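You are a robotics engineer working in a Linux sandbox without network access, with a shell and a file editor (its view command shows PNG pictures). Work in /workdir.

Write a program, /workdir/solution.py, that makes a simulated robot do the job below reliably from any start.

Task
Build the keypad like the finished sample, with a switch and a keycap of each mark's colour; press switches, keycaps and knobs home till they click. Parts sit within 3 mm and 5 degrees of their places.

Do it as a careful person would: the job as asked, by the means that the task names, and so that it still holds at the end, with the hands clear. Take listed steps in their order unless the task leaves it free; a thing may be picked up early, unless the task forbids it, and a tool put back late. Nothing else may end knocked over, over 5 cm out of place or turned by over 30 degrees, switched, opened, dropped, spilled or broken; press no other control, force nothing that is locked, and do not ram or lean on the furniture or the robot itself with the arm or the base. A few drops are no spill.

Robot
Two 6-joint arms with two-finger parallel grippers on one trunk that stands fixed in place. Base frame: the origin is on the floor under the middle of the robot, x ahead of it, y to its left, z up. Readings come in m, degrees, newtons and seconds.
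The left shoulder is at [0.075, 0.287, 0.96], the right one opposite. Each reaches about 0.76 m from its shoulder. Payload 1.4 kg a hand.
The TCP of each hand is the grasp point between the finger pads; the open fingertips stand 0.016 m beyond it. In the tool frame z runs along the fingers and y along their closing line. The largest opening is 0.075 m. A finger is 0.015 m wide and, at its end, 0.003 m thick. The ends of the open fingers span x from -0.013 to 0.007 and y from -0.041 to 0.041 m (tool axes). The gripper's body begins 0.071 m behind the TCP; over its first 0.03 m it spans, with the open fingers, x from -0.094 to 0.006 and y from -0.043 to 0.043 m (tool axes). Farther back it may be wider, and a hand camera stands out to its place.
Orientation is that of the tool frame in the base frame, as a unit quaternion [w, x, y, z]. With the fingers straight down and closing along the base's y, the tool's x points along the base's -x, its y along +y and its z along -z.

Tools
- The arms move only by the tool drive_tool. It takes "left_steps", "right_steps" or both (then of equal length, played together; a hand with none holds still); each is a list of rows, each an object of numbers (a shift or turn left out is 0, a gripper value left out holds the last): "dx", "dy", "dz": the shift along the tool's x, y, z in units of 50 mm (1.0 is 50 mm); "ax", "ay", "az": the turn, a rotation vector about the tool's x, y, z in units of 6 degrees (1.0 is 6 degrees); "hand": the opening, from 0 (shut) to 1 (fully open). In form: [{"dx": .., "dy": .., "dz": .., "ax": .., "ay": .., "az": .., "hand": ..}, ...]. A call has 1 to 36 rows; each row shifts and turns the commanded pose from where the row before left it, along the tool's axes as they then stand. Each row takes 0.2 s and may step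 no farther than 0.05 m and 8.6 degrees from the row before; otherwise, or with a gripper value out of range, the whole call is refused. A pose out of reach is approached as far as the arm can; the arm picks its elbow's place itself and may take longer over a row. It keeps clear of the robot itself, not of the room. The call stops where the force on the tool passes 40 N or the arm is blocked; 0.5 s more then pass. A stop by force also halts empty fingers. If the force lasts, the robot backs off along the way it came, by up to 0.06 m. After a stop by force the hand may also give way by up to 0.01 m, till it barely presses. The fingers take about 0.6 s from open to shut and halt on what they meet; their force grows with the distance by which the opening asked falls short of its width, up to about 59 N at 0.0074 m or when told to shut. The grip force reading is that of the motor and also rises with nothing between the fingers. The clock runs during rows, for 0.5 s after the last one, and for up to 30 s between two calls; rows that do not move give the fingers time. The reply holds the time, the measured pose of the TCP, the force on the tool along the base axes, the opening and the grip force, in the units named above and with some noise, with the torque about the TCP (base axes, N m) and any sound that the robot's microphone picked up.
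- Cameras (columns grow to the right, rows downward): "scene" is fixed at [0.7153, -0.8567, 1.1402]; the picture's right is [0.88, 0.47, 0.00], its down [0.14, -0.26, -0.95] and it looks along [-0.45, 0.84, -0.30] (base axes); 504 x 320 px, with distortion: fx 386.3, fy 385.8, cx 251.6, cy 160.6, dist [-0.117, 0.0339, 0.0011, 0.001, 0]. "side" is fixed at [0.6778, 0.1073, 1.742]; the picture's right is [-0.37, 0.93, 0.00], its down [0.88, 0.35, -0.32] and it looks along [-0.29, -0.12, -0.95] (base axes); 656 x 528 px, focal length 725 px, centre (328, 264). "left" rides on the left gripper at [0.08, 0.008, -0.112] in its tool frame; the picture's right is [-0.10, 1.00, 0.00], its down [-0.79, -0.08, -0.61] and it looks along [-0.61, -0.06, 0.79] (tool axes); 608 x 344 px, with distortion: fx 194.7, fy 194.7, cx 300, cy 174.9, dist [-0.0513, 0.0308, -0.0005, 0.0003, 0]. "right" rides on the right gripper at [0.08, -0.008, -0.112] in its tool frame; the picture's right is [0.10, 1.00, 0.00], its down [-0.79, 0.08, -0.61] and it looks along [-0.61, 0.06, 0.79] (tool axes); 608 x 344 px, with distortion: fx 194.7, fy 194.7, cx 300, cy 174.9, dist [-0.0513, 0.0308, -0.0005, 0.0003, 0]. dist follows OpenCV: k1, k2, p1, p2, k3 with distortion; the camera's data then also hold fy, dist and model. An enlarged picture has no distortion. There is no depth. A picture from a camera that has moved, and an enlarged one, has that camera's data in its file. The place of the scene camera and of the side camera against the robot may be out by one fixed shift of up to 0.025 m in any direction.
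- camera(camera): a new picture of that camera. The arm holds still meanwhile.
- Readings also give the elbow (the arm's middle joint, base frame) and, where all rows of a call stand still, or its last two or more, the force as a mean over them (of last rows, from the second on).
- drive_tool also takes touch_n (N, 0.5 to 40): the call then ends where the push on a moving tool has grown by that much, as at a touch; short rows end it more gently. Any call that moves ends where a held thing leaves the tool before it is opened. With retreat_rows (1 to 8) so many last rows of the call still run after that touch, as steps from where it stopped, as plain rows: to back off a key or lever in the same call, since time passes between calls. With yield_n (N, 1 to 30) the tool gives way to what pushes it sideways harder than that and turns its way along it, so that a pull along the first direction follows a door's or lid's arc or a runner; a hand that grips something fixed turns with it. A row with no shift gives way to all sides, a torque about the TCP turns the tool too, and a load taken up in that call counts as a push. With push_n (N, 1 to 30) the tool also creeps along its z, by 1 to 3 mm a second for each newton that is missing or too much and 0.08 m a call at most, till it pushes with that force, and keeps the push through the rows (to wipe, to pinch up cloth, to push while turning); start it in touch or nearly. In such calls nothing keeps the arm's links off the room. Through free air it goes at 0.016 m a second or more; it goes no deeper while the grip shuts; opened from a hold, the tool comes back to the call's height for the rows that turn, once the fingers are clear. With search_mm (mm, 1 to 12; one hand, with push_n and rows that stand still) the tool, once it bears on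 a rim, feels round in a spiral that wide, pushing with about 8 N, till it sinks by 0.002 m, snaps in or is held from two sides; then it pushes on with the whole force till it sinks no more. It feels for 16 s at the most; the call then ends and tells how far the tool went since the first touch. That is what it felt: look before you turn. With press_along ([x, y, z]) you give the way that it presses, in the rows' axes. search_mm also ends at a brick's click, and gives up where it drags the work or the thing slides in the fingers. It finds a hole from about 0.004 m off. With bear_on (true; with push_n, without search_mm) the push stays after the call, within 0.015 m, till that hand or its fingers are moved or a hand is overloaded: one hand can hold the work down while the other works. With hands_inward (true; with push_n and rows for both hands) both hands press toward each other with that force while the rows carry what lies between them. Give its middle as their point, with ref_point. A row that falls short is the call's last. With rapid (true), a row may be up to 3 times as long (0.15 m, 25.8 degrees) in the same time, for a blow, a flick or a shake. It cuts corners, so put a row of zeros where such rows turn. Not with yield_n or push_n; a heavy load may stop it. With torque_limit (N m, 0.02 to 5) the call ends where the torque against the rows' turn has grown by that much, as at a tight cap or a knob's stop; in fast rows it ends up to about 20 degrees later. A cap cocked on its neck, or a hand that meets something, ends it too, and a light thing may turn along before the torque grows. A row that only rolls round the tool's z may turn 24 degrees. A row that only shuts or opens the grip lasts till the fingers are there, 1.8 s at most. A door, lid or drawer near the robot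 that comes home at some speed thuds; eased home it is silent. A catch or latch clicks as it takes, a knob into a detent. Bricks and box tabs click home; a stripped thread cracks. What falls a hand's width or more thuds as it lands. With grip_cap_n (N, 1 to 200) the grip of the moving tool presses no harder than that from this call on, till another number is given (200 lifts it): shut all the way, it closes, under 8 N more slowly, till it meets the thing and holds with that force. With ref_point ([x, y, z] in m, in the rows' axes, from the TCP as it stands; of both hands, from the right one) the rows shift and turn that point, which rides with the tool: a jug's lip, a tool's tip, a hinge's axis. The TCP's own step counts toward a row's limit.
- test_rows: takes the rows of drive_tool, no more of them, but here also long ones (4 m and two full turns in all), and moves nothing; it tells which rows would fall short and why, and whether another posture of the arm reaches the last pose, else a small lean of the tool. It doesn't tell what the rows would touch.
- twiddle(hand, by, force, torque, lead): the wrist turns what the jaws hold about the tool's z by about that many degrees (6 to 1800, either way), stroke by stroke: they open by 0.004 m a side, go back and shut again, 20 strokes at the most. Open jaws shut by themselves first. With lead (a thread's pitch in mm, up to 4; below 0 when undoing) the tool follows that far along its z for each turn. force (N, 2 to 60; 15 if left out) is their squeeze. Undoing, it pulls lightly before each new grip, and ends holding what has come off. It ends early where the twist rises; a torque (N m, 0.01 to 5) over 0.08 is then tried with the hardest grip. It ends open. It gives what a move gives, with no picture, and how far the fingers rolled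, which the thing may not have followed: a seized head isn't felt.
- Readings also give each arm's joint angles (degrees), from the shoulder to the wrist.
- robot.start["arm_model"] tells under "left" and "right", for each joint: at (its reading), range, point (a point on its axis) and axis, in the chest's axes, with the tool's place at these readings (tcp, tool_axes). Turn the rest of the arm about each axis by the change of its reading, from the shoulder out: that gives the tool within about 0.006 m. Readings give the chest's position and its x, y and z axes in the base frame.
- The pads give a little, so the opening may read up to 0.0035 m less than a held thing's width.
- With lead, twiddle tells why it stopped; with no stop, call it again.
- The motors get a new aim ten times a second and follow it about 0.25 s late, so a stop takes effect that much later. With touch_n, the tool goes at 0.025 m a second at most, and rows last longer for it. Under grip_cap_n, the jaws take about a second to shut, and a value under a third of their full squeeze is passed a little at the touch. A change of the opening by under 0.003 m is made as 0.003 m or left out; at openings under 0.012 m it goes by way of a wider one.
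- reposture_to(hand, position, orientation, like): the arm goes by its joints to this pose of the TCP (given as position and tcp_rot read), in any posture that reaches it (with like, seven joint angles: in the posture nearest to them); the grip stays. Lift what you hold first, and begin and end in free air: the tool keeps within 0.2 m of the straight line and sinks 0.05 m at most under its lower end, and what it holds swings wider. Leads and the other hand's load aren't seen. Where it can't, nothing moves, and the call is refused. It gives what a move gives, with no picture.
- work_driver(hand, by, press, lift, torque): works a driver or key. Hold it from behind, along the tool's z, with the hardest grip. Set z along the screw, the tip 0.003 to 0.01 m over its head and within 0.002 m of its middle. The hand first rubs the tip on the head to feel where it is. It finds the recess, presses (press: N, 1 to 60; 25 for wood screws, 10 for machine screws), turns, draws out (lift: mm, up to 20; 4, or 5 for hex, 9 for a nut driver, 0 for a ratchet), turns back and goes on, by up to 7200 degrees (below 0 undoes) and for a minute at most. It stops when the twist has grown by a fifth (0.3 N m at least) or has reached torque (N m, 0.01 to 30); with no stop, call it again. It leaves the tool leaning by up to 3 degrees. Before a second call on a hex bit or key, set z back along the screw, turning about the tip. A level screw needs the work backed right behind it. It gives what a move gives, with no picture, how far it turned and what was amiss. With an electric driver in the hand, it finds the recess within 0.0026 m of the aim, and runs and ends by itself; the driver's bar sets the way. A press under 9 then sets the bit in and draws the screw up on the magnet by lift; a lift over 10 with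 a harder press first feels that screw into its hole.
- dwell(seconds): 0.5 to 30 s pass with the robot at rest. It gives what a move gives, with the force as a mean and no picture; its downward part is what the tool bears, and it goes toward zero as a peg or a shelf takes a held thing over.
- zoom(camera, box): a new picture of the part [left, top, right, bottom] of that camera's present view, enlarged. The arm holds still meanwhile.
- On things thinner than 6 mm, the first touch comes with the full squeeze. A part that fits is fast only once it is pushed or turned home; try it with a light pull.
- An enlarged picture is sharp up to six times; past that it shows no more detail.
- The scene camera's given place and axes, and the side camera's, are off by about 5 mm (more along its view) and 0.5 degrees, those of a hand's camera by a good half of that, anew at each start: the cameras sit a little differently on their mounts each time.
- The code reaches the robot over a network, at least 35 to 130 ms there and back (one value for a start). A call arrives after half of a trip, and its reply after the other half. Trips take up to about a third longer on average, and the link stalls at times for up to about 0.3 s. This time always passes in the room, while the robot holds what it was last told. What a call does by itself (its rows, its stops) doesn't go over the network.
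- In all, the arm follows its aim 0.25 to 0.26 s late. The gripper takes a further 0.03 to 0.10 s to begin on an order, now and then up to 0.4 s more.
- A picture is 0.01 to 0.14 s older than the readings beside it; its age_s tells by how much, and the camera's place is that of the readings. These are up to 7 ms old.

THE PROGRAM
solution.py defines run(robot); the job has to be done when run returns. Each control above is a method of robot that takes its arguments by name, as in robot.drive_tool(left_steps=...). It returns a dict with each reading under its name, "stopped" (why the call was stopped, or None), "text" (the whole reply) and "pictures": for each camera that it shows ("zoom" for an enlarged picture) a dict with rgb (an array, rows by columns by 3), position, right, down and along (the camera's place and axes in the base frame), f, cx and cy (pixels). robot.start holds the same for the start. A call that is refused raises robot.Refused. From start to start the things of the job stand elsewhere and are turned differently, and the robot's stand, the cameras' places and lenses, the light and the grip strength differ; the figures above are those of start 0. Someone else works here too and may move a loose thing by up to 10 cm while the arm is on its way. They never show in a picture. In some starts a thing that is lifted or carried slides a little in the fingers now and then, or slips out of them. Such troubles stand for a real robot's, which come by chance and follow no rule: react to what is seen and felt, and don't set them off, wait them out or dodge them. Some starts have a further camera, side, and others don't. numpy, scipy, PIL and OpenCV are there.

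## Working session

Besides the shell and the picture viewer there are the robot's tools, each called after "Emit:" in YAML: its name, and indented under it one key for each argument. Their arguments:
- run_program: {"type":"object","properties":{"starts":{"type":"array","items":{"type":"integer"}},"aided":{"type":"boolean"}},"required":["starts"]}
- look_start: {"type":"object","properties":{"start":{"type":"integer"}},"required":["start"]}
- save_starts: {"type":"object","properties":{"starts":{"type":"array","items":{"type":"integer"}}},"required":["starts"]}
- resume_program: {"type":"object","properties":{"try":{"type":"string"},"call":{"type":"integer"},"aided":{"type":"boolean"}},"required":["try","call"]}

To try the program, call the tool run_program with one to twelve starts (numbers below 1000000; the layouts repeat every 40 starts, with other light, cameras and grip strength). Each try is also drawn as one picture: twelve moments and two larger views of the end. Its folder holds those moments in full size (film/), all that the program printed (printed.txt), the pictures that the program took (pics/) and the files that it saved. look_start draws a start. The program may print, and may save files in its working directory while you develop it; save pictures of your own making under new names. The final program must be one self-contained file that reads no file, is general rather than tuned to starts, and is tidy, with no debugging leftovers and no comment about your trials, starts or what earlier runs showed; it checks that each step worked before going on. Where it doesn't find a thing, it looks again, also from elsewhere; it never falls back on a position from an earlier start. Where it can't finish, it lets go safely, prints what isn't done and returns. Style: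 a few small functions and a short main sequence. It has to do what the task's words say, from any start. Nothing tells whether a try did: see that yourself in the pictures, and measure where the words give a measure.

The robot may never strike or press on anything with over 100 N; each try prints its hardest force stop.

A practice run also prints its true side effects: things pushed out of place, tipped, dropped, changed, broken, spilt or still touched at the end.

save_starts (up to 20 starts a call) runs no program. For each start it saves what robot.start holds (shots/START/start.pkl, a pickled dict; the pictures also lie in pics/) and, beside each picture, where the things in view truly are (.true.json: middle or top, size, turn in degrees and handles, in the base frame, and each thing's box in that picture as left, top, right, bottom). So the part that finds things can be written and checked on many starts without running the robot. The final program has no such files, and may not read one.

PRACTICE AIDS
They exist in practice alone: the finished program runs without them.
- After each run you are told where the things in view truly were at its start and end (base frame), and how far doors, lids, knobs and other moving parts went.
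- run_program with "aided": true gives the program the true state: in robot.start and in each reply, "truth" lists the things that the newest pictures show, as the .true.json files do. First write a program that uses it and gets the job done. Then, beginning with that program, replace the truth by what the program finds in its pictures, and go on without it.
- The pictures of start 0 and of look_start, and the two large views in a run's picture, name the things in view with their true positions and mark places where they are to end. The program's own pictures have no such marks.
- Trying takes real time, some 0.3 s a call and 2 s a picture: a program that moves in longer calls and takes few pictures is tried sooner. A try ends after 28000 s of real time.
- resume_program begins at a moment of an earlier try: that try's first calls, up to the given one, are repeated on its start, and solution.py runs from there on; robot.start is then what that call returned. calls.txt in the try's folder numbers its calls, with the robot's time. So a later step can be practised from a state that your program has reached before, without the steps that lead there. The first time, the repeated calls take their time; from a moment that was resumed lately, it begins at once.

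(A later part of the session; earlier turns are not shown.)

View /workdir/view/side_a.png

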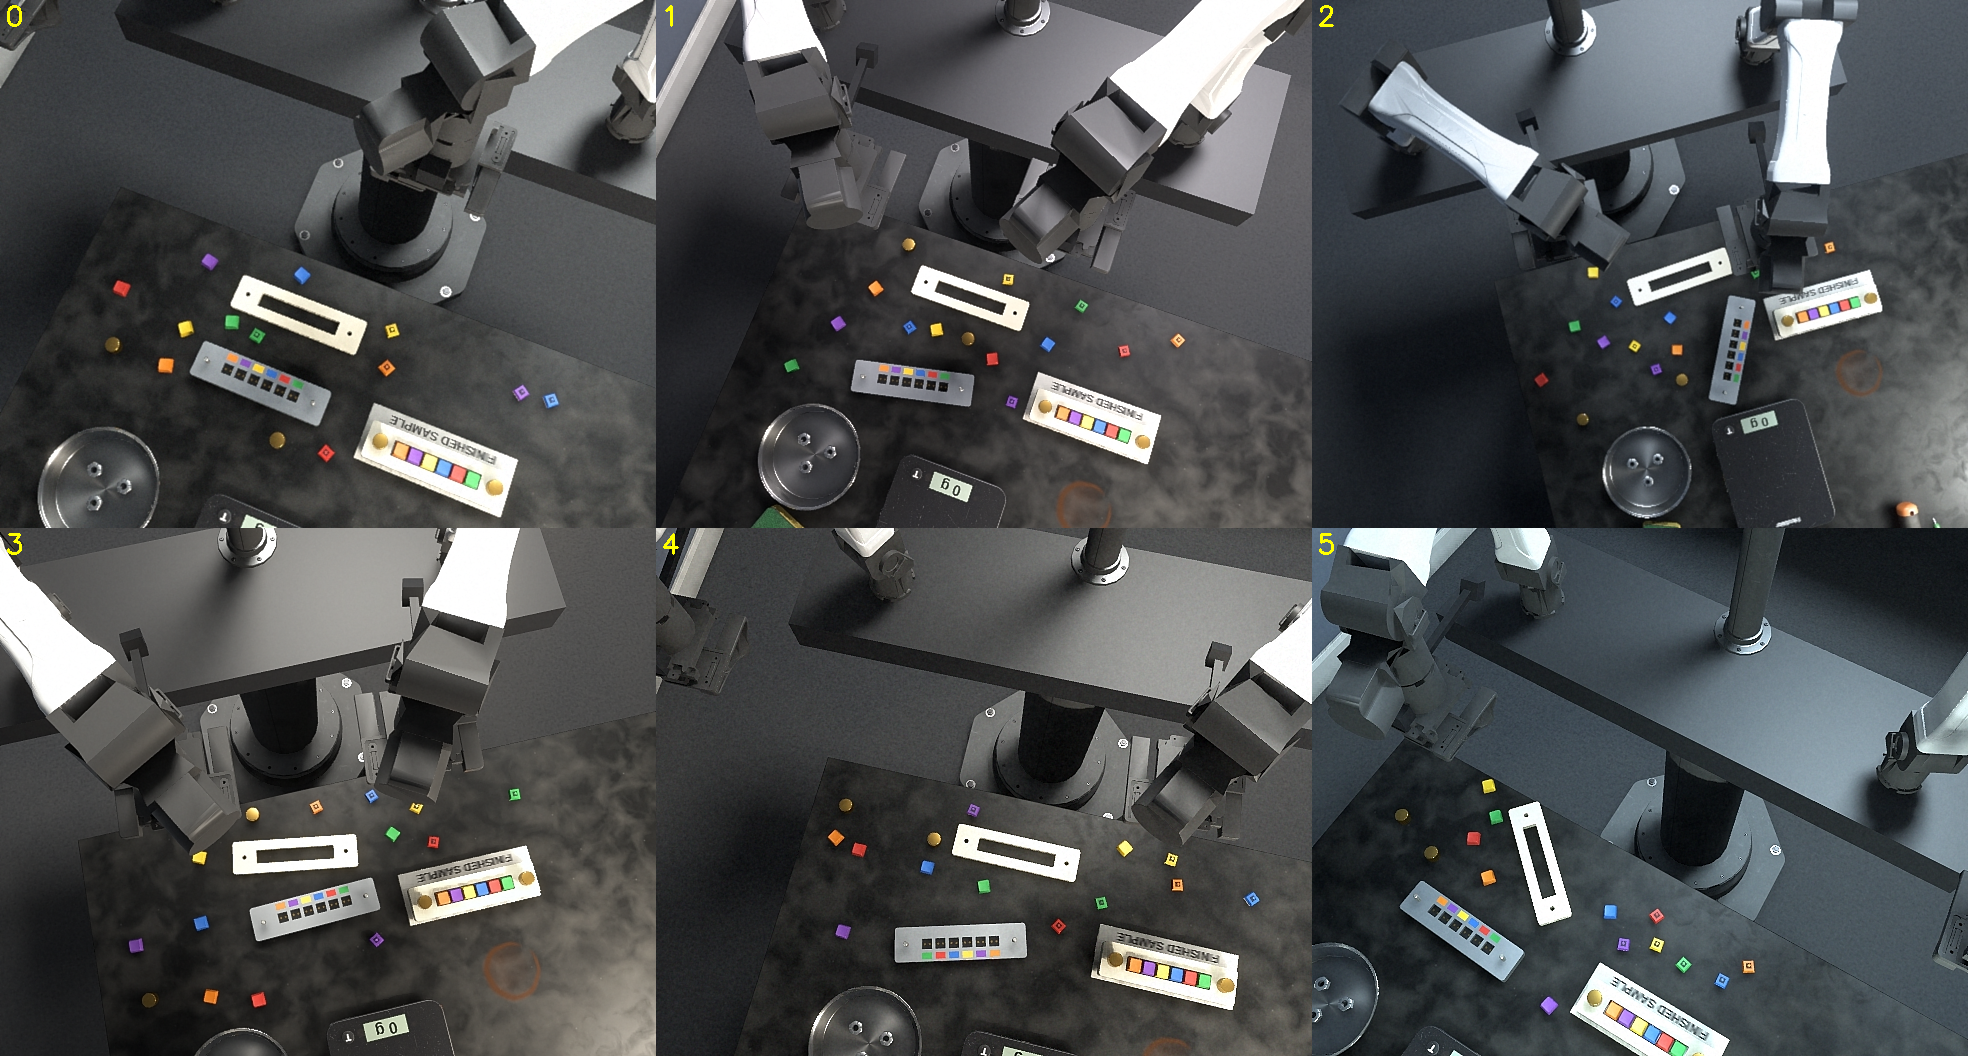

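View /workdir/view/scene_a.png

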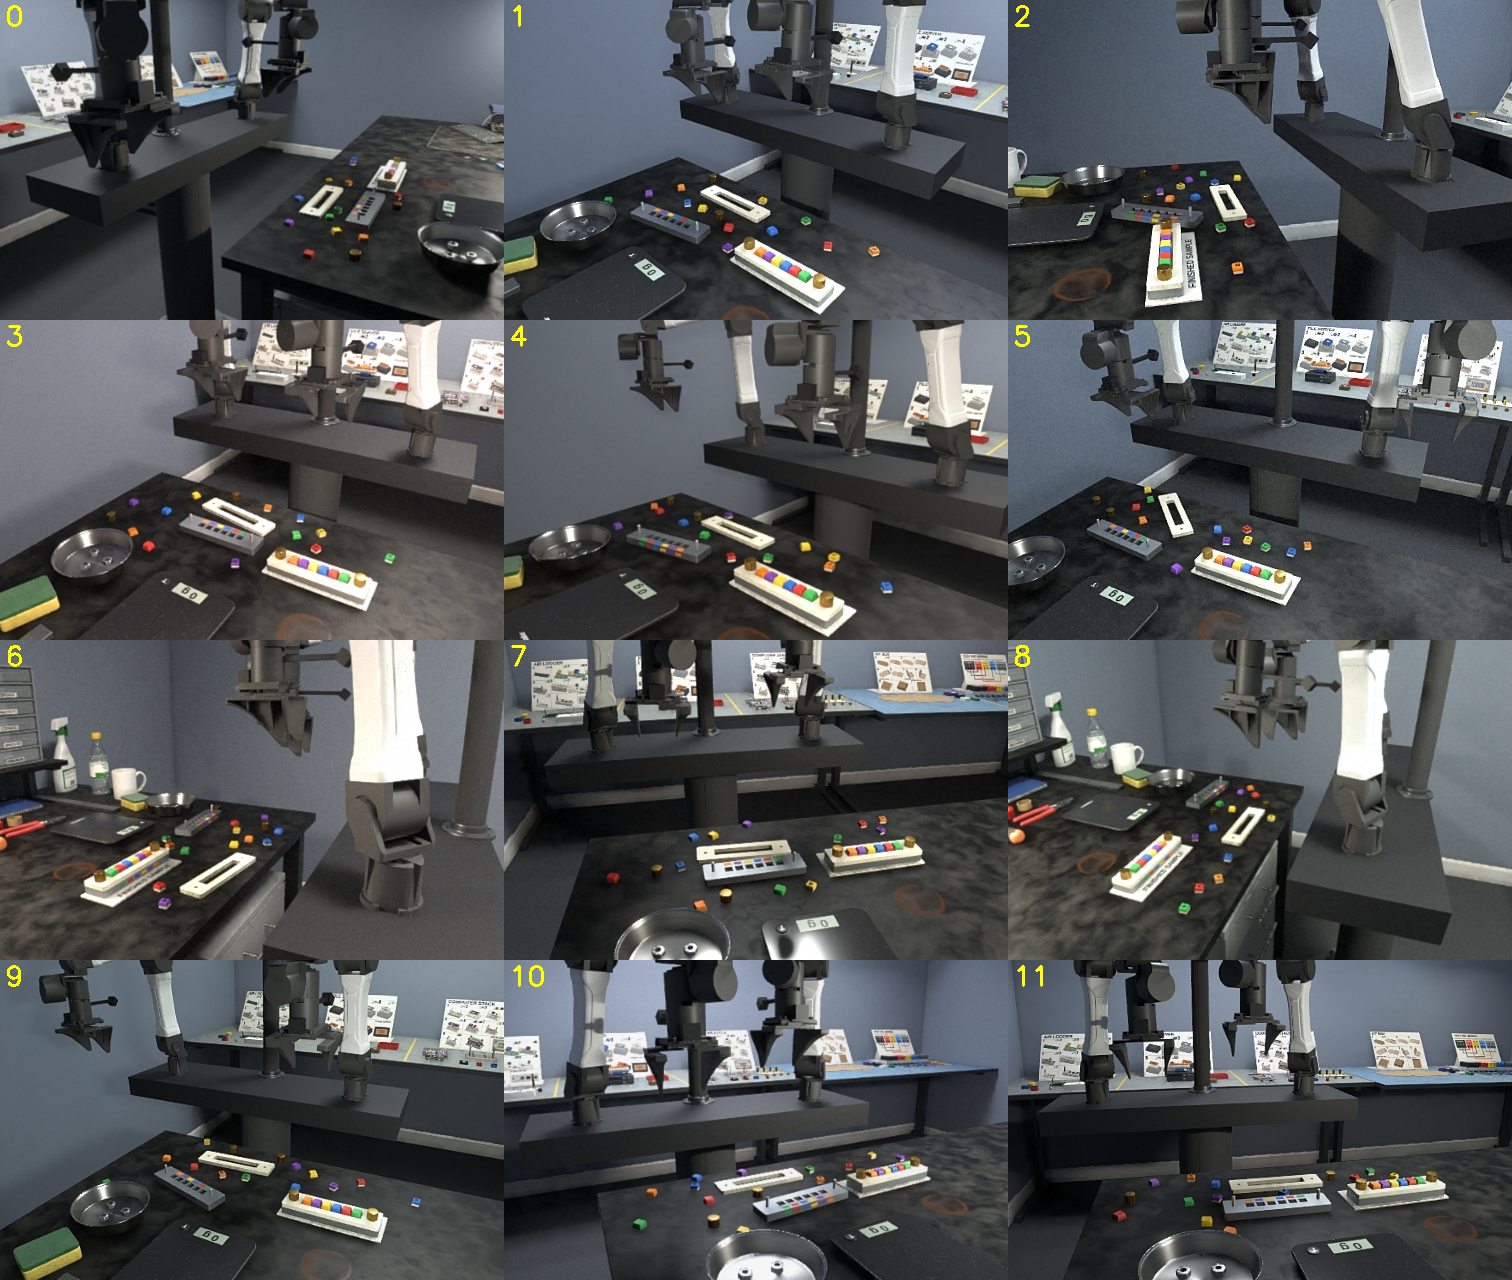

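Emit:
save_starts:
  starts: [20,21,22,23,24,25,26,27,28,29,30,31,32,33,34,35,36,37,38,39]

```text
shots/20: start.pkl, pics/000_scene.true.json, pics/000_right.true.json, pics/000_left.true.json, pics/000_side.true.json
shots/21: start.pkl, pics/000_scene.true.json, pics/000_right.true.json, pics/000_left.true.json, pics/000_side.true.json
shots/22: start.pkl, pics/000_scene.true.json, pics/000_right.true.json, pics/000_left.true.json, pics/000_side.true.json
shots/23: start.pkl, pics/000_scene.true.json, pics/000_right.true.json, pics/000_left.true.json, pics/000_side.true.json
shots/24: start.pkl, pics/000_scene.true.json, pics/000_right.true.json, pics/000_left.true.json, pics/000_side.true.json
shots/25: start.pkl, pics/000_scene.true.json, pics/000_right.true.json, pics/000_left.true.json, pics/000_side.true.json
shots/26: start.pkl, pics/000_scene.true.json, pics/000_right.true.json, pics/000_left.true.json, pics/000_side.true.json
shots/27: start.pkl, pics/000_scene.true.json, pics/000_right.true.json, pics/000_left.true.json, pics/000_side.true.json
shots/28: start.pkl, pics/000_scene.true.json, pics/000_right.true.json, pics/000_left.true.json, pics/000_side.true.json
shots/29: start.pkl, pics/000_scene.true.json, pics/000_right.true.json, pics/000_left.true.json, pics/000_side.true.json
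shots/30: start.pkl, pics/000_scene.true.json, pics/000_right.true.json, pics/000_left.true.json, pics/000_side.true.json
shots/31: start.pkl, pics/000_scene.true.json, pics/000_right.true.json, pics/000_left.true.json, pics/000_side.true.json
shots/32: start.pkl, pics/000_scene.true.json, pics/000_right.true.json, pics/000_left.true.json, pics/000_side.true.json
shots/33: start.pkl, pics/000_scene.true.json, pics/000_right.true.json, pics/000_left.true.json, pics/000_side.true.json
shots/34: start.pkl, pics/000_scene.true.json, pics/000_right.true.json, pics/000_left.true.json, pics/000_side.true.json
shots/35: start.pkl, pics/000_scene.true.json, pics/000_right.true.json, pics/000_left.true.json, pics/000_side.true.json
shots/36: start.pkl, pics/000_scene.true.json, pics/000_right.true.json, pics/000_left.true.json, pics/000_side.true.json
shots/37: start.pkl, pics/000_scene.true.json, pics/000_right.true.json, pics/000_left.true.json, pics/000_side.true.json
shots/38: start.pkl, pics/000_scene.true.json, pics/000_right.true.json, pics/000_left.true.json, pics/000_side.true.json
shots/39: start.pkl, pics/000_scene.true.json, pics/000_right.true.json, pics/000_left.true.json, pics/000_side.true.json
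```

```bash
cd /workdir; cat > solution.py <<'E'
import numpy as np, pickle
def run(robot):
    out=[]
    for box in ([180,330,340,440],[340,395,530,525],[220,265,380,365],[370,310,420,390],[100,270,200,380]):
        r=robot.zoom(camera='side',box=box)
        p=r['pictures']['zoom']
        print(r['text']); print({k:(v if k!='rgb' else v.shape) for k,v in p.items()})
    for box in ([330,170,410,240],[360,150,420,200],[270,170,350,270],[300,225,380,270]):
        r=robot.zoom(camera='scene',box=box)
        p=r['pictures']['zoom']
        print({k:(v if k!='rgb' else v.shape) for k,v in p.items()})
    r=robot.zoom(camera='left',box=[200,140,400,260])
    p=r['pictures']['zoom']
    print({k:(v if k!='rgb' else v.shape) for k,v in p.items()})
    r=robot.zoom(camera='left',box=[0,0,608,344])
    p=r['pictures']['zoom']
    print({k:(v if k!='rgb' else v.shape) for k,v in p.items()})
    r=robot.drive_tool(left_steps=[{'dx':-1}]*4)
    print(r['text'], r.keys(), r['pictures'].keys())
    print([a for a in dir(robot) if not a.startswith('_')])
E
```

```text
(no output)
```

Emit:
run_program:
  starts: [0]

```text
start 0: the program ran to its end; ended at 2 s after 12 calls; force stops 0; side effects: none; picture: runs/003_start0/film.png
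truly, at the start (base frame, m): keypad case middle [0.563, -0.04, 0.768], turned -90.0 degrees; keypad bezel middle [0.455, -0.03, 0.754], turned -90.0 degrees; green key switch middle [0.504, -0.071, 0.758], turned 170.0 degrees; green keycap middle [0.499, -0.112, 0.755], turned 110.0 degrees; red key switch middle [0.614, 0.074, 0.758], turned 159.0 degrees; red keycap middle [0.512, -0.276, 0.755], turned 90.0 degrees; blue key switch middle [0.441, 0.328, 0.758], turned -141.0 degrees; blue keycap middle [0.4, -0.048, 0.755], turned 69.0 degrees; yellow key switch middle [0.429, 0.098, 0.758], turned -51.0 degrees; yellow keycap middle [0.531, -0.167, 0.755], turned -141.0 degrees; purple key switch middle [0.445, 0.288, 0.758], turned 52.0 degrees; purple keycap middle [0.43, -0.178, 0.755], turned 168.0 degrees; orange key switch middle [0.48, 0.109, 0.758], turned -29.0 degrees; orange keycap middle [0.587, -0.171, 0.755], turned 107.0 degrees; brass knob middle [0.623, 0.01, 0.758], turned -174.0 degrees; brass knob middle [0.589, -0.247, 0.758], turned -172.0 degrees
truly, at the end (base frame, m): keypad case middle [0.563, -0.04, 0.768], turned -90.0 degrees; keypad bezel middle [0.455, -0.03, 0.754], turned -90.0 degrees; green key switch middle [0.504, -0.071, 0.758], turned 170.0 degrees; green keycap middle [0.499, -0.112, 0.755], turned 110.0 degrees; red key switch middle [0.614, 0.074, 0.758], turned 159.0 degrees; red keycap middle [0.512, -0.276, 0.755], turned 90.0 degrees; blue key switch middle [0.441, 0.328, 0.758], turned -141.0 degrees; blue keycap middle [0.4, -0.048, 0.755], turned 69.0 degrees; yellow key switch middle [0.429, 0.098, 0.758], turned -51.0 degrees; yellow keycap middle [0.531, -0.167, 0.755], turned -141.0 degrees; purple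 key switch middle [0.445, 0.288, 0.758], turned 52.0 degrees; purple keycap middle [0.43, -0.178, 0.755], turned 168.0 degrees; orange key switch middle [0.48, 0.109, 0.758], turned -29.0 degrees; orange keycap middle [0.587, -0.171, 0.755], turned 107.0 degrees; brass knob middle [0.623, 0.01, 0.758], turned -174.0 degrees; brass knob middle [0.589, -0.247, 0.758], turned -172.0 degrees
1.3, 'cx': -626.3, 'cy': 67.9, 'age_s': 0.127, 'rgb': (319, 504, 3)}
{'position': array([ 0.7153, -0.8567,  1.1402]), 'right': array([0.8828, 0.4697, 0.    ]), 'down': array([ 0.1408, -0.2647, -0.954 ]), 'along': array([-0.4481,  0.8422, -0.2998]), 'f': 1210.7, 'cx': 66.5, 'cy': -29.6, 'age_s': 0.1, 'rgb': (319, 504, 3)}
{'position': array([ 0.7153, -0.8567,  1.1402]), 'right': array([0.8828, 0.4697, 0.    ]), 'down': array([ 0.1408, -0.2647, -0.954 ]), 'along': array([-0.4481,  0.8422, -0.2998]), 'f': 2362.7, 'cx': -297.3, 'cy': -380.3, 'age_s': 0.117, 'rgb': (319, 504, 3)}
{'position': array([0.1808, 0.0889, 1.1066]), 'right': array([ 0.0994,  0.995 , -0.0079]), 'down': array([ 0.7874, -0.0739,  0.6121]), 'along': array([ 0.6084, -0.0671, -0.7907]), 'f': 551.4, 'cx': 304.1, 'cy': 100.0, 'age_s': 0.097, 'rgb': (346, 608, 3)}
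{'position': array([0.1808, 0.0889, 1.1066]), 'right': array([ 0.0994,  0.995 , -0.0079]), 'down': array([ 0.7874, -0.0739,  0.6121]), 'along': array([ 0.6084, -0.0671, -0.7907]), 'f': 191.4, 'cx': 301.4, 'cy': 175.4, 'age_s': 0.114, 'rgb': (346, 608, 3)}
time_s: 1.8
left_position: [0.3619, 0.0792, 0.9966]
left_tcp_rot: [0.007, 0.002, 1.0, -0.008]
left_ft_force: [4.1, -2.5, 2.1]
left_torque: [0.04, -0.07, -0.02]
left_width: 0.075
left_grasp_force: 0.0
left_joint angles: [32.4, 31.7, 0.0, 59.9, 87.2, 89.7, 32.3]
left_elbow: [0.194, 0.2151, 1.1851]
left hand out of reach, approached as far as the arm can: row 3 (row 3: joint 4 at its end (1 is at the shoulder); short by 0.049 m and 0.0 degrees)
right_position: [0.2546, -0.4724, 0.9672]
right_tcp_rot: [0.001, 0.002, 1.0, -0.007]
right_ft_force: [0.9, 0.3, 0.0]
right_torque: [-0.03, 0.0, 0.0]
right_width: 0.075
right_grasp_force: 0.0
right_joint angles: [-35.5, 4.4, 0.0, 102.9, 72.2, 90.6, -35.4]
right_elbow: [0.0932, -0.323, 1.2229]
left joints allow a turn about the tool's z of: [10.0, -80.0]
chest position: [-0.0, -0.0, 0.96]
chest axes: [[1.0, 0.0, 0.0], [0.0, 1.0, 0.0], [0.0, 0.0, 1.0]] dict_keys(['stopped', 'text', 'time_s', 'left_position', 'left_tcp_rot', 'left_ft_force', 'left_torque', 'left_width', 'left_grasp_force', 'left_joint angles', 'left_elbow', 'left hand out of reach, approached as far as the arm can', 'right_position', 'right_tcp_rot', 'right_ft_force', 'right_torque', 'right_width', 'right_grasp_force', 'right_joint angles', 'right_elbow', "left joints allow a turn about the tool's z of", 'chest position', 'chest axes', 'pictures']) dict_keys([])
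['Refused', 'start']
```

```bash
cd /workdir; ls -R runs/003_start0 | head -70; cat runs/003_start0/calls.txt; head -c 2500 runs/003_start0/printed.txt; python3 -c "
import cv2,glob,numpy as np
fs=sorted(glob.glob('runs/003_start0/pics/*zoom*.png'))
ims=[cv2.imread(f) for f in fs]
print([i.shape for i in ims])
def grid(ims,cols,name):
    H=max(i.shape[0] for i in ims);W=max(i.shape[1] for i in ims)
    ims=[cv2.copyMakeBorder(i,0,H-i.shape[0],0,W-i.shape[1],0) for i in ims]
    while len(ims)%cols: ims.append(np.zeros_like(ims[0]))
    cv2.imwrite(name,np.vstack([np.hstack(ims[i:i+cols]) for i in range(0,len(ims),cols)]))
grid(ims[:5],3,'view/a.png');grid(ims[5:],3,'view/b.png')
"
```

```text
runs/003_start0:
calls.txt
film
film.png
pics
printed.txt
solution.py

runs/003_start0/film:
00_0s.png
01_0s.png
02_0s.png
03_0s.png
04_0s.png
05_0s.png
06_2s.png
07_2s.png
08_2s.png
09_2s.png
10_2s.png
11_2s.png

runs/003_start0/pics:
000_left.json
000_left.png
000_right.json
000_right.png
000_scene.json
000_scene.png
000_side.json
000_side.png
001_zoom.json
001_zoom.png
002_zoom.json
002_zoom.png
003_zoom.json
003_zoom.png
004_zoom.json
004_zoom.png
005_zoom.json
005_zoom.png
006_zoom.json
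006_zoom.png
007_zoom.json
007_zoom.png
008_zoom.json
008_zoom.png
009_zoom.json
009_zoom.png
010_zoom.json
010_zoom.png
011_zoom.json
011_zoom.png
1 0.1 s zoom
2 0.1 s zoom
3 0.1 s zoom
4 0.2 s zoom
5 0.2 s zoom
6 0.3 s zoom
7 0.3 s zoom
8 0.4 s zoom
9 0.4 s zoom
10 0.5 s zoom
11 0.5 s zoom
12 1.8 s drive_tool
4.10 times; it has an f, cx and cy of its own
{'position': array([0.6778, 0.1073, 1.742 ]), 'right': array([-0.3688,  0.9295,  0.    ]), 'down': array([ 0.8821,  0.35  , -0.3154]), 'along': array([-0.2932, -0.1163, -0.949 ]), 'f': 2973.9, 'cx': 606.8, 'cy': -232.1, 'age_s': 0.113, 'rgb': (528, 656, 3)}
3.45 times; it has an f, cx and cy of its own
{'position': array([0.6778, 0.1073, 1.742 ]), 'right': array([-0.3688,  0.9295,  0.    ]), 'down': array([ 0.8821,  0.35  , -0.3154]), 'along': array([-0.2932, -0.1163, -0.949 ]), 'f': 2504.3, 'cx': -41.4, 'cy': -383.5, 'age_s': 0.13, 'rgb': (528, 656, 3)}
4.10 times; it has an f, cx and cy of its own
{'position': array([0.6778, 0.1073, 1.742 ]), 'right': array([-0.3688,  0.9295,  0.    ]), 'down': array([ 0.8821,  0.35  , -0.3154]), 'along': array([-0.2932, -0.1163, -0.949 ]), 'f': 2973.9, 'cx': 442.8, 'cy': 54.9, 'age_s': 0.113, 'rgb': (528, 656, 3)}
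6.60 times; it has an f, cx and cy of its own
{'position': array([0.6778, 0.1073, 1.742 ]), 'right': array([-0.3688,  0.9295,  0.    ]), 'down': array([ 0.8821,  0.35  , -0.3154]), 'along': array([-0.2932, -0.1163, -0.949 ]), 'f': 4787.2, 'cx': -114.2, 'cy': -303.6, 'age_s': 0.13, 'rgb': (528, 656, 3)}
4.80 times; it has an f, cx and cy of its own
{'position': array([0.6778, 0.1073, 1.742 ]), 'right': array([-0.3688,  0.9295,  0.    ]), 'down': array([ 0.8821,  0.35  , -0.3154]), 'along': array([-0.2932, -0.1163, -0.949 ]), 'f': 3481.6, 'cx': 1182.4, 'cy': -28.8, 'age_s': 0.114, 'rgb': (528, 656, 3)}
{'position': array([ 0.7153, -0.8567,  1.1402]), 'right': array([0.8828, 0.4697, 0.    ]), 'down': array([ 0.1408, -0.2647, -0.954 ]), 'along': array([-0.4481,  0.8422, -0.2998]), 'f': 1714.9, 'cx': -282.2, 'cy': -42.0, 'age_s': 0.11, 'rgb': (319, 504, 3)}
{'position': array([ 0.7153, -0.8567,  1.1402]), 'right': array([0.8828, 0.4697, 0.    ]), 'down': array([ 0.1408, -0.2647, -0.954 ]), 'along': array([-0.4481,  0.8422, -0.2998]), 'f': 2411.3, 'cx': -626.3, 'cy': 67.9, 'age_s': 0.127, 'rgb': (319, 504, 3)}
{'position': array([ 0.7153, -0.8567,  1.1402]), 'right': array([0.8828, 0.4697, 0.    ]), 'down': array([ 0.1408, -0.2647, -0.954 ]), 'along': array([-0.4481,  0.8422, -0.2998]), 'f': 1210.7, 'cx': 66.5, 'cy': -29.6, 'age_s': 0.1, 'rgb': (319, 504, 3)}
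{'position': array([ 0.7153, -0.8567,  1.1402]), 'right': array([0.8828, 0.4697, 0.    ]), 'down': array([ 0.1408, -0.2647, -0.954 ]), 'along': array([-0.4481,  0.8422, -0.2998]), 'f': 2362.7, 'cx': -297.3, 'cy': -3[(528, 656, 3), (528, 656, 3), (528, 656, 3), (528, 656, 3), (528, 656, 3), (319, 504, 3), (319, 504, 3), (319, 504, 3), (319, 504, 3), (346, 608, 3), (346, 608, 3)]
```

View /workdir/view/a.png

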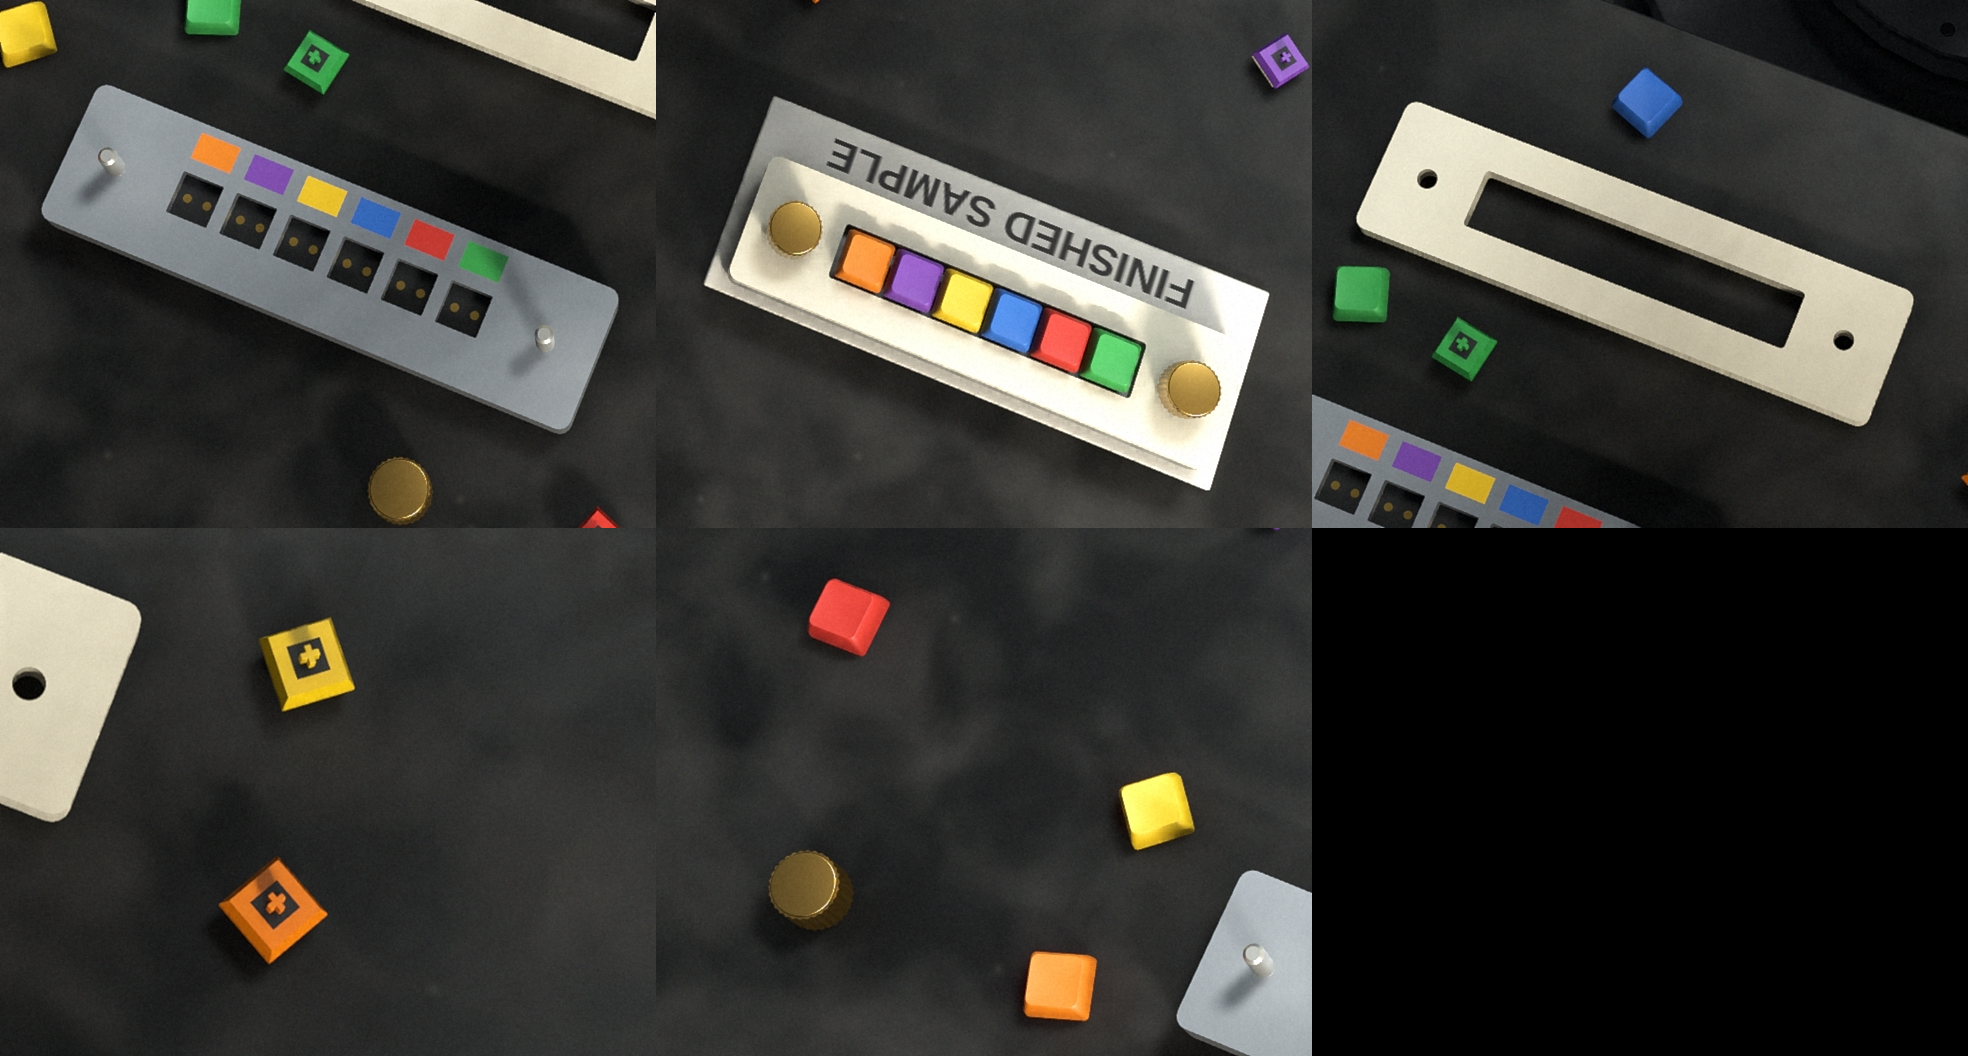

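View /workdir/view/b.png

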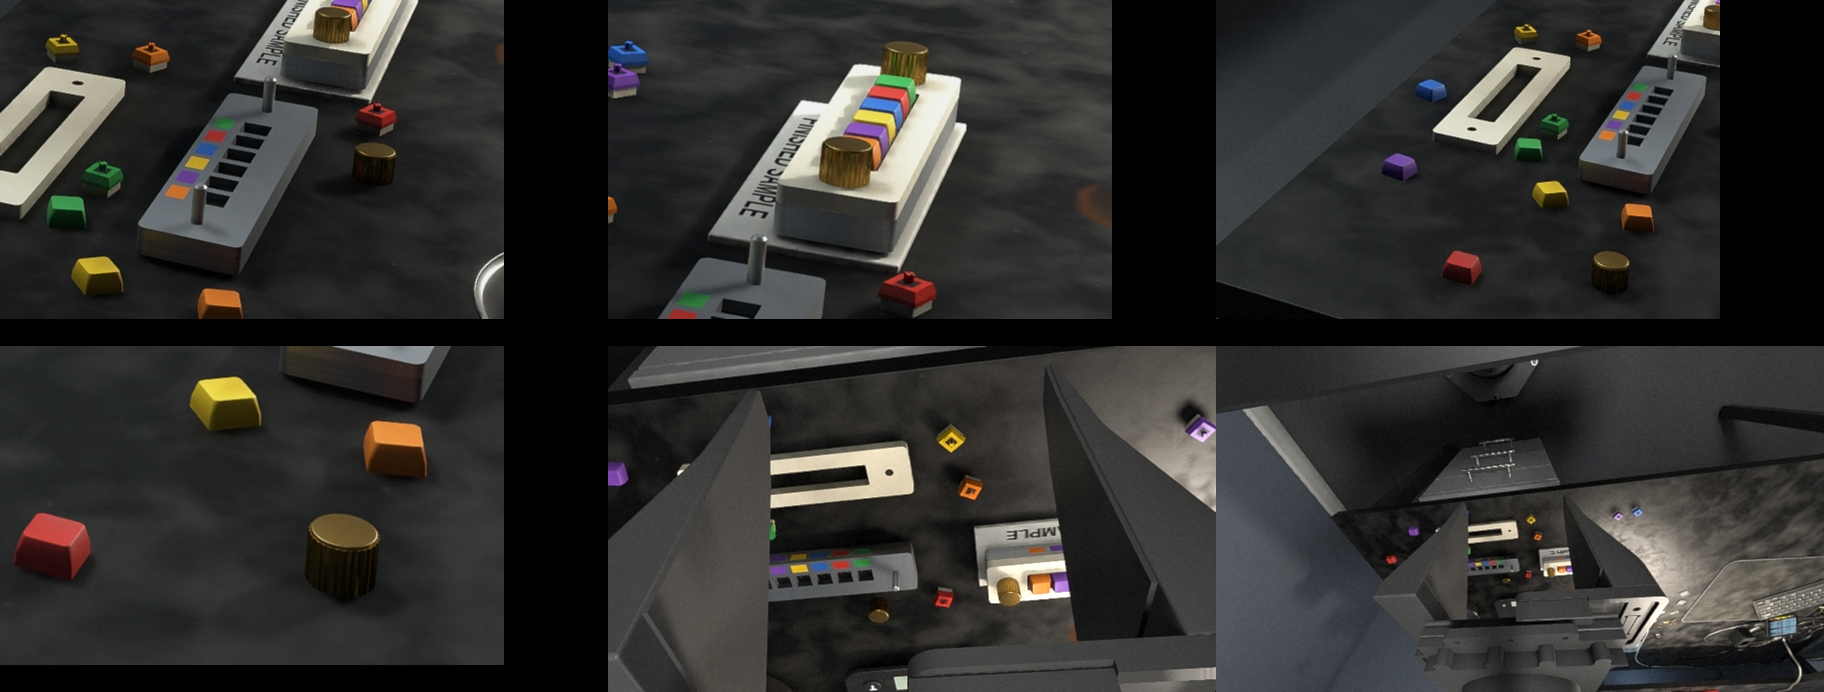

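```bash
cd /workdir; cat > dev/kin.py <<'E'
import numpy as np, pickle, glob, json
from scipy.spatial.transform import Rotation as Rot
def load(s): return pickle.load(open(f'/workdir/shots/{s}/start.pkl','rb'))
def truth(s):
    th={}
    for f in glob.glob(f'/workdir/shots/{s}/pics/*.true.json'):
        for t in json.load(open(f))['things']:
            th[(t['name'],tuple(t['centre']))]=t
    return list(th.values())
def rot(v):
    a=np.linalg.norm(v)
    if a<1e-12: return np.eye(3)
    x,y,z=v/a
    K=np.array([[0,-z,y],[z,0,-x],[-y,x,0]])
    return np.eye(3)+np.sin(a)*K+(1-np.cos(a))*K@K
J=[0,1,3,4,5,6]
class Kin:
    def __init__(s,st,side):
        m=st['arm_model'][side]
        s.at=np.radians(np.array(m['at'])[J]); s.lim=np.radians(np.array(m['range'])[J])
        s.pt=np.array(m['point'])[J]+np.array(st['chest position']); ax=np.array(m['axis'])[J]
        s.ax=ax/np.linalg.norm(ax,axis=1)[:,None]
        s.p0=np.array(m['tcp'])+np.array(st['chest position']); s.R0=Rot.from_matrix(np.array(m['tool_axes']).T).as_matrix()
    def fk(s,q,jac=False):
        R=np.eye(3);t=np.zeros(3);A=[];P=[]
        for i in range(6):
            A.append(R@s.ax[i]);P.append(R@s.pt[i]+t)
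            Ri=rot(s.ax[i]*(q[i]-s.at[i]))
            t=R@(s.pt[i]-Ri@s.pt[i])+t;R=R@Ri
        p=R@s.p0+t
        if not jac: return p,R@s.R0
        A=np.array(A);P=np.array(P)
        return p,R@s.R0,np.vstack([np.cross(A,p-P).T,A.T]),P
if __name__=='__main__':
    np.set_printoptions(precision=4,suppress=True,linewidth=150)
    for st in (0,1,2):
      d=load(st)
      for side in('left','right'):
        k=Kin(d,side)
        p,R,Jm,P=k.fk(np.radians([0,0,90,0,90,0]),True)
        print(side,p,'\n',R,'\n',P,'\n',Jm[3:].T)
        if st==0 and side=='left': print(k.fk(np.radians([32.4,31.7,59.9,87.2,89.7,32.3])))
      if st==1:break
    for s in range(40):
        print(s,[(t['centre'][:2],t['yaw']) for t in truth(s) if t['name'] in('keypad case','keypad bezel')],len(truth(s)), 'side' in load(s)['pictures'])
E
python3 dev/kin.py
```

```text
left [0.5653 0.3    1.24  ] 
 [[-0.      0.0002  1.    ]
 [-0.0001  1.     -0.0002]
 [-1.     -0.0001 -0.    ]] 
 [[0.06   0.3    0.9191]
 [0.08   0.3    0.96  ]
 [0.08   0.2999 1.224 ]
 [0.325  0.3    1.284 ]
 [0.3991 0.3    1.3235]
 [0.4343 0.3    1.2839]] 
 [[ 0.      0.     -1.    ]
 [ 0.0001  1.      0.    ]
 [ 0.0001  1.     -0.    ]
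 [ 0.0001  1.     -0.    ]
 [ 0.     -0.      1.    ]
 [-1.      0.0002  0.    ]]
(array([0.362 , 0.0795, 0.9969]), array([[-0.9999,  0.0019,  0.0148],
       [ 0.0017,  0.9999, -0.0157],
       [-0.0148, -0.0157, -0.9998]]))
right [ 0.5652 -0.3001  1.2401] 
 [[ 0.0001  0.0001  1.    ]
 [ 0.      1.     -0.0001]
 [-1.      0.      0.0001]] 
 [[ 0.06   -0.3     0.9191]
 [ 0.08   -0.3     0.96  ]
 [ 0.08   -0.3     1.224 ]
 [ 0.3249 -0.3     1.284 ]
 [ 0.3989 -0.3     1.3236]
 [ 0.4343 -0.3     1.2841]] 
 [[ 0.      0.      1.    ]
 [ 0.0001  1.      0.    ]
 [ 0.0001  1.     -0.    ]
 [ 0.0001  1.     -0.    ]
 [ 0.0001  0.0001 -1.    ]
 [ 1.     -0.0001  0.0002]]
left [0.5654 0.2999 1.2399] 
 [[-0.0001 -0.0001  1.    ]
 [ 0.      1.      0.0001]
 [-1.      0.     -0.0001]] 
 [[0.06   0.2999 0.9191]
 [0.08   0.2999 0.96  ]
 [0.0801 0.2999 1.224 ]
 [0.3251 0.2999 1.284 ]
 [0.3991 0.2999 1.3234]
 [0.4344 0.2999 1.2839]] 
 [[ 0.      0.     -1.    ]
 [-0.      1.      0.    ]
 [-0.      1.      0.    ]
 [-0.      1.      0.    ]
 [ 0.0001 -0.      1.    ]
 [-1.     -0.0001  0.0001]]
right [ 0.5652 -0.3001  1.2398] 
 [[-0.0001 -0.0001  1.    ]
 [ 0.0001  1.      0.0001]
 [-1.      0.0001 -0.0001]] 
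 [[ 0.06   -0.3001  0.9191]
 [ 0.08   -0.3001  0.96  ]
 [ 0.0801 -0.3001  1.224 ]
 [ 0.325  -0.3     1.2839]
 [ 0.399  -0.3001  1.3235]
 [ 0.4343 -0.3001  1.2839]] 
 [[ 0.      0.      1.    ]
 [-0.0001  1.      0.    ]
 [-0.0001  1.     -0.    ]
 [-0.0001  1.      0.    ]
 [-0.0002 -0.     -1.    ]
 [ 1.      0.0001 -0.0001]]
0 [([0.563, -0.04], -90.0), ([0.455, -0.03], -90.0)] 16 True
1 [([0.562, 0.032], -78.0), ([0.405, 0.07], -90.0)] 16 True
2 [([0.551, 0.13], 153.0), ([0.402, 0.077], -86.0)] 16 True
3 [([0.502, -0.021], -89.0), ([0.416, -0.033], -99.0)] 16 True
4 [([0.551, -0.08], 105.0), ([0.405, -0.03], -90.0)] 16 True
5 [([0.54, -0.128], -93.0), ([0.4, -0.094], -132.0)] 16 True
6 [([0.574, -0.115], -85.0), ([0.378, 0.127], 83.0)] 16 True
7 [([0.564, 0.029], -89.0), ([0.493, 0.021], -93.0)] 16 True
8 [([0.526, -0.019], -94.0), ([0.355, 0.12], -90.0)] 16 True
9 [([0.508, 0.051], -105.0), ([0.362, 0.089], -87.0)] 16 True
10 [([0.431, 0.046], 94.0), ([0.305, 0.02], -90.0)] 16 True
11 [([0.575, 0.075], -92.0), ([0.469, 0.103], -91.0)] 16 True
12 [([0.52, 0.07], -90.0), ([0.405, 0.07], -90.0)] 16 True
13 [([0.52, -0.03], -90.0), ([0.42, -0.052], -110.0)] 16 True
14 [([0.592, -0.068], -170.0), ([0.513, -0.146], 0.0)] 16 True
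15 [([0.57, -0.08], -90.0), ([0.508, -0.056], -91.0)] 16 True
16 [([0.47, 0.02], -90.0), ([0.341, 0.047], -88.0)] 16 True
17 [([0.509, 0.145], -94.0), ([0.405, 0.12], -90.0)] 16 True
18 [([0.534, -0.113], -100.0), ([0.405, 0.02], -90.0)] 16 True
19 [([0.52, 0.12], -90.0), ([0.387, 0.187], -95.0)] 16 True
20 [([0.573, 0.05], -88.0), ([0.455, 0.02], -90.0)] 16 True
21 [([0.47, -0.03], -90.0), ([0.355, -0.03], -90.0)] 16 True
22 [([0.535, -0.008], 126.0), ([0.406, -0.046], -91.0)] 16 True
23 [([0.534, 0.088], 90.0), ([0.455, 0.07], -90.0)] 16 True
24 [([0.518, 0.057], -89.0), ([0.405, 0.07], -90.0)] 16 True
25 [([0.571, 0.062], 81.0), ([0.405, 0.07], -90.0)] 16 True
26 [([0.47, -0.03], -90.0), ([0.368, -0.017], -78.0)] 16 True
27 [([0.494, 0.188], -167.0), ([0.355, 0.12], -90.0)] 16 True
28 [([0.522, -0.058], -86.0), ([0.355, 0.02], -90.0)] 16 True
29 [([0.499, 0.076], -92.0), ([0.405, 0.07], -90.0)] 16 True
30 [([0.371, 0.091], -90.0), ([0.304, 0.111], -92.0)] 16 True
31 [([0.616, -0.015], -77.0), ([0.455, -0.03], -90.0)] 16 True
32 [([0.42, 0.02], -90.0), ([0.289, 0.004], -91.0)] 16 True
33 [([0.542, 0.035], -85.0), ([0.455, 0.07], -90.0)] 16 True
34 [([0.486, 0.072], -89.0), ([0.371, 0.101], -101.0)] 16 True
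35 [([0.509, -0.173], -101.0), ([0.355, -0.03], -90.0)] 16 True
36 [([0.468, 0.051], 84.0), ([0.313, 0.051], -90.0)] 16 True
37 [([0.52, -0.03], -90.0), ([0.405, -0.03], -90.0)] 16 True
38 [([0.465, -0.094], -85.0), ([0.331, -0.108], -101.0)] 16 True
39 [([0.561, 0.081], -89.0), ([0.472, 0.05], -77.0)] 16 True
```

Emit:
save_starts:
  starts: [40,81,122,163,204,245,286,327,1008,2009,5010,10011,100012,500013,900014,777735]

```text
shots/40: start.pkl, pics/000_scene.true.json, pics/000_right.true.json, pics/000_left.true.json, pics/000_side.true.json
shots/81: start.pkl, pics/000_scene.true.json, pics/000_right.true.json, pics/000_left.true.json, pics/000_side.true.json
shots/122: start.pkl, pics/000_scene.true.json, pics/000_right.true.json, pics/000_left.true.json, pics/000_side.true.json
shots/163: start.pkl, pics/000_scene.true.json, pics/000_right.true.json, pics/000_left.true.json, pics/000_side.true.json
shots/204: start.pkl, pics/000_scene.true.json, pics/000_right.true.json, pics/000_left.true.json, pics/000_side.true.json
shots/245: start.pkl, pics/000_scene.true.json, pics/000_right.true.json, pics/000_left.true.json, pics/000_side.true.json
shots/286: start.pkl, pics/000_scene.true.json, pics/000_right.true.json, pics/000_left.true.json, pics/000_side.true.json
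shots/327: start.pkl, pics/000_scene.true.json, pics/000_right.true.json, pics/000_left.true.json, pics/000_side.true.json
shots/1008: start.pkl, pics/000_scene.true.json, pics/000_right.true.json, pics/000_left.true.json, pics/000_side.true.json
shots/2009: start.pkl, pics/000_scene.true.json, pics/000_right.true.json, pics/000_left.true.json, pics/000_side.true.json
shots/5010: start.pkl, pics/000_scene.true.json, pics/000_right.true.json, pics/000_left.true.json, pics/000_side.true.json
shots/10011: start.pkl, pics/000_scene.true.json, pics/000_right.true.json, pics/000_left.true.json, pics/000_side.true.json
shots/100012: start.pkl, pics/000_scene.true.json, pics/000_right.true.json, pics/000_left.true.json, pics/000_side.true.json
shots/500013: start.pkl, pics/000_scene.true.json, pics/000_right.true.json, pics/000_left.true.json, pics/000_side.true.json
shots/900014: start.pkl, pics/000_scene.true.json, pics/000_right.true.json, pics/000_left.true.json, pics/000_side.true.json
shots/777735: start.pkl, pics/000_scene.true.json, pics/000_right.true.json, pics/000_left.true.json, pics/000_side.true.json
```

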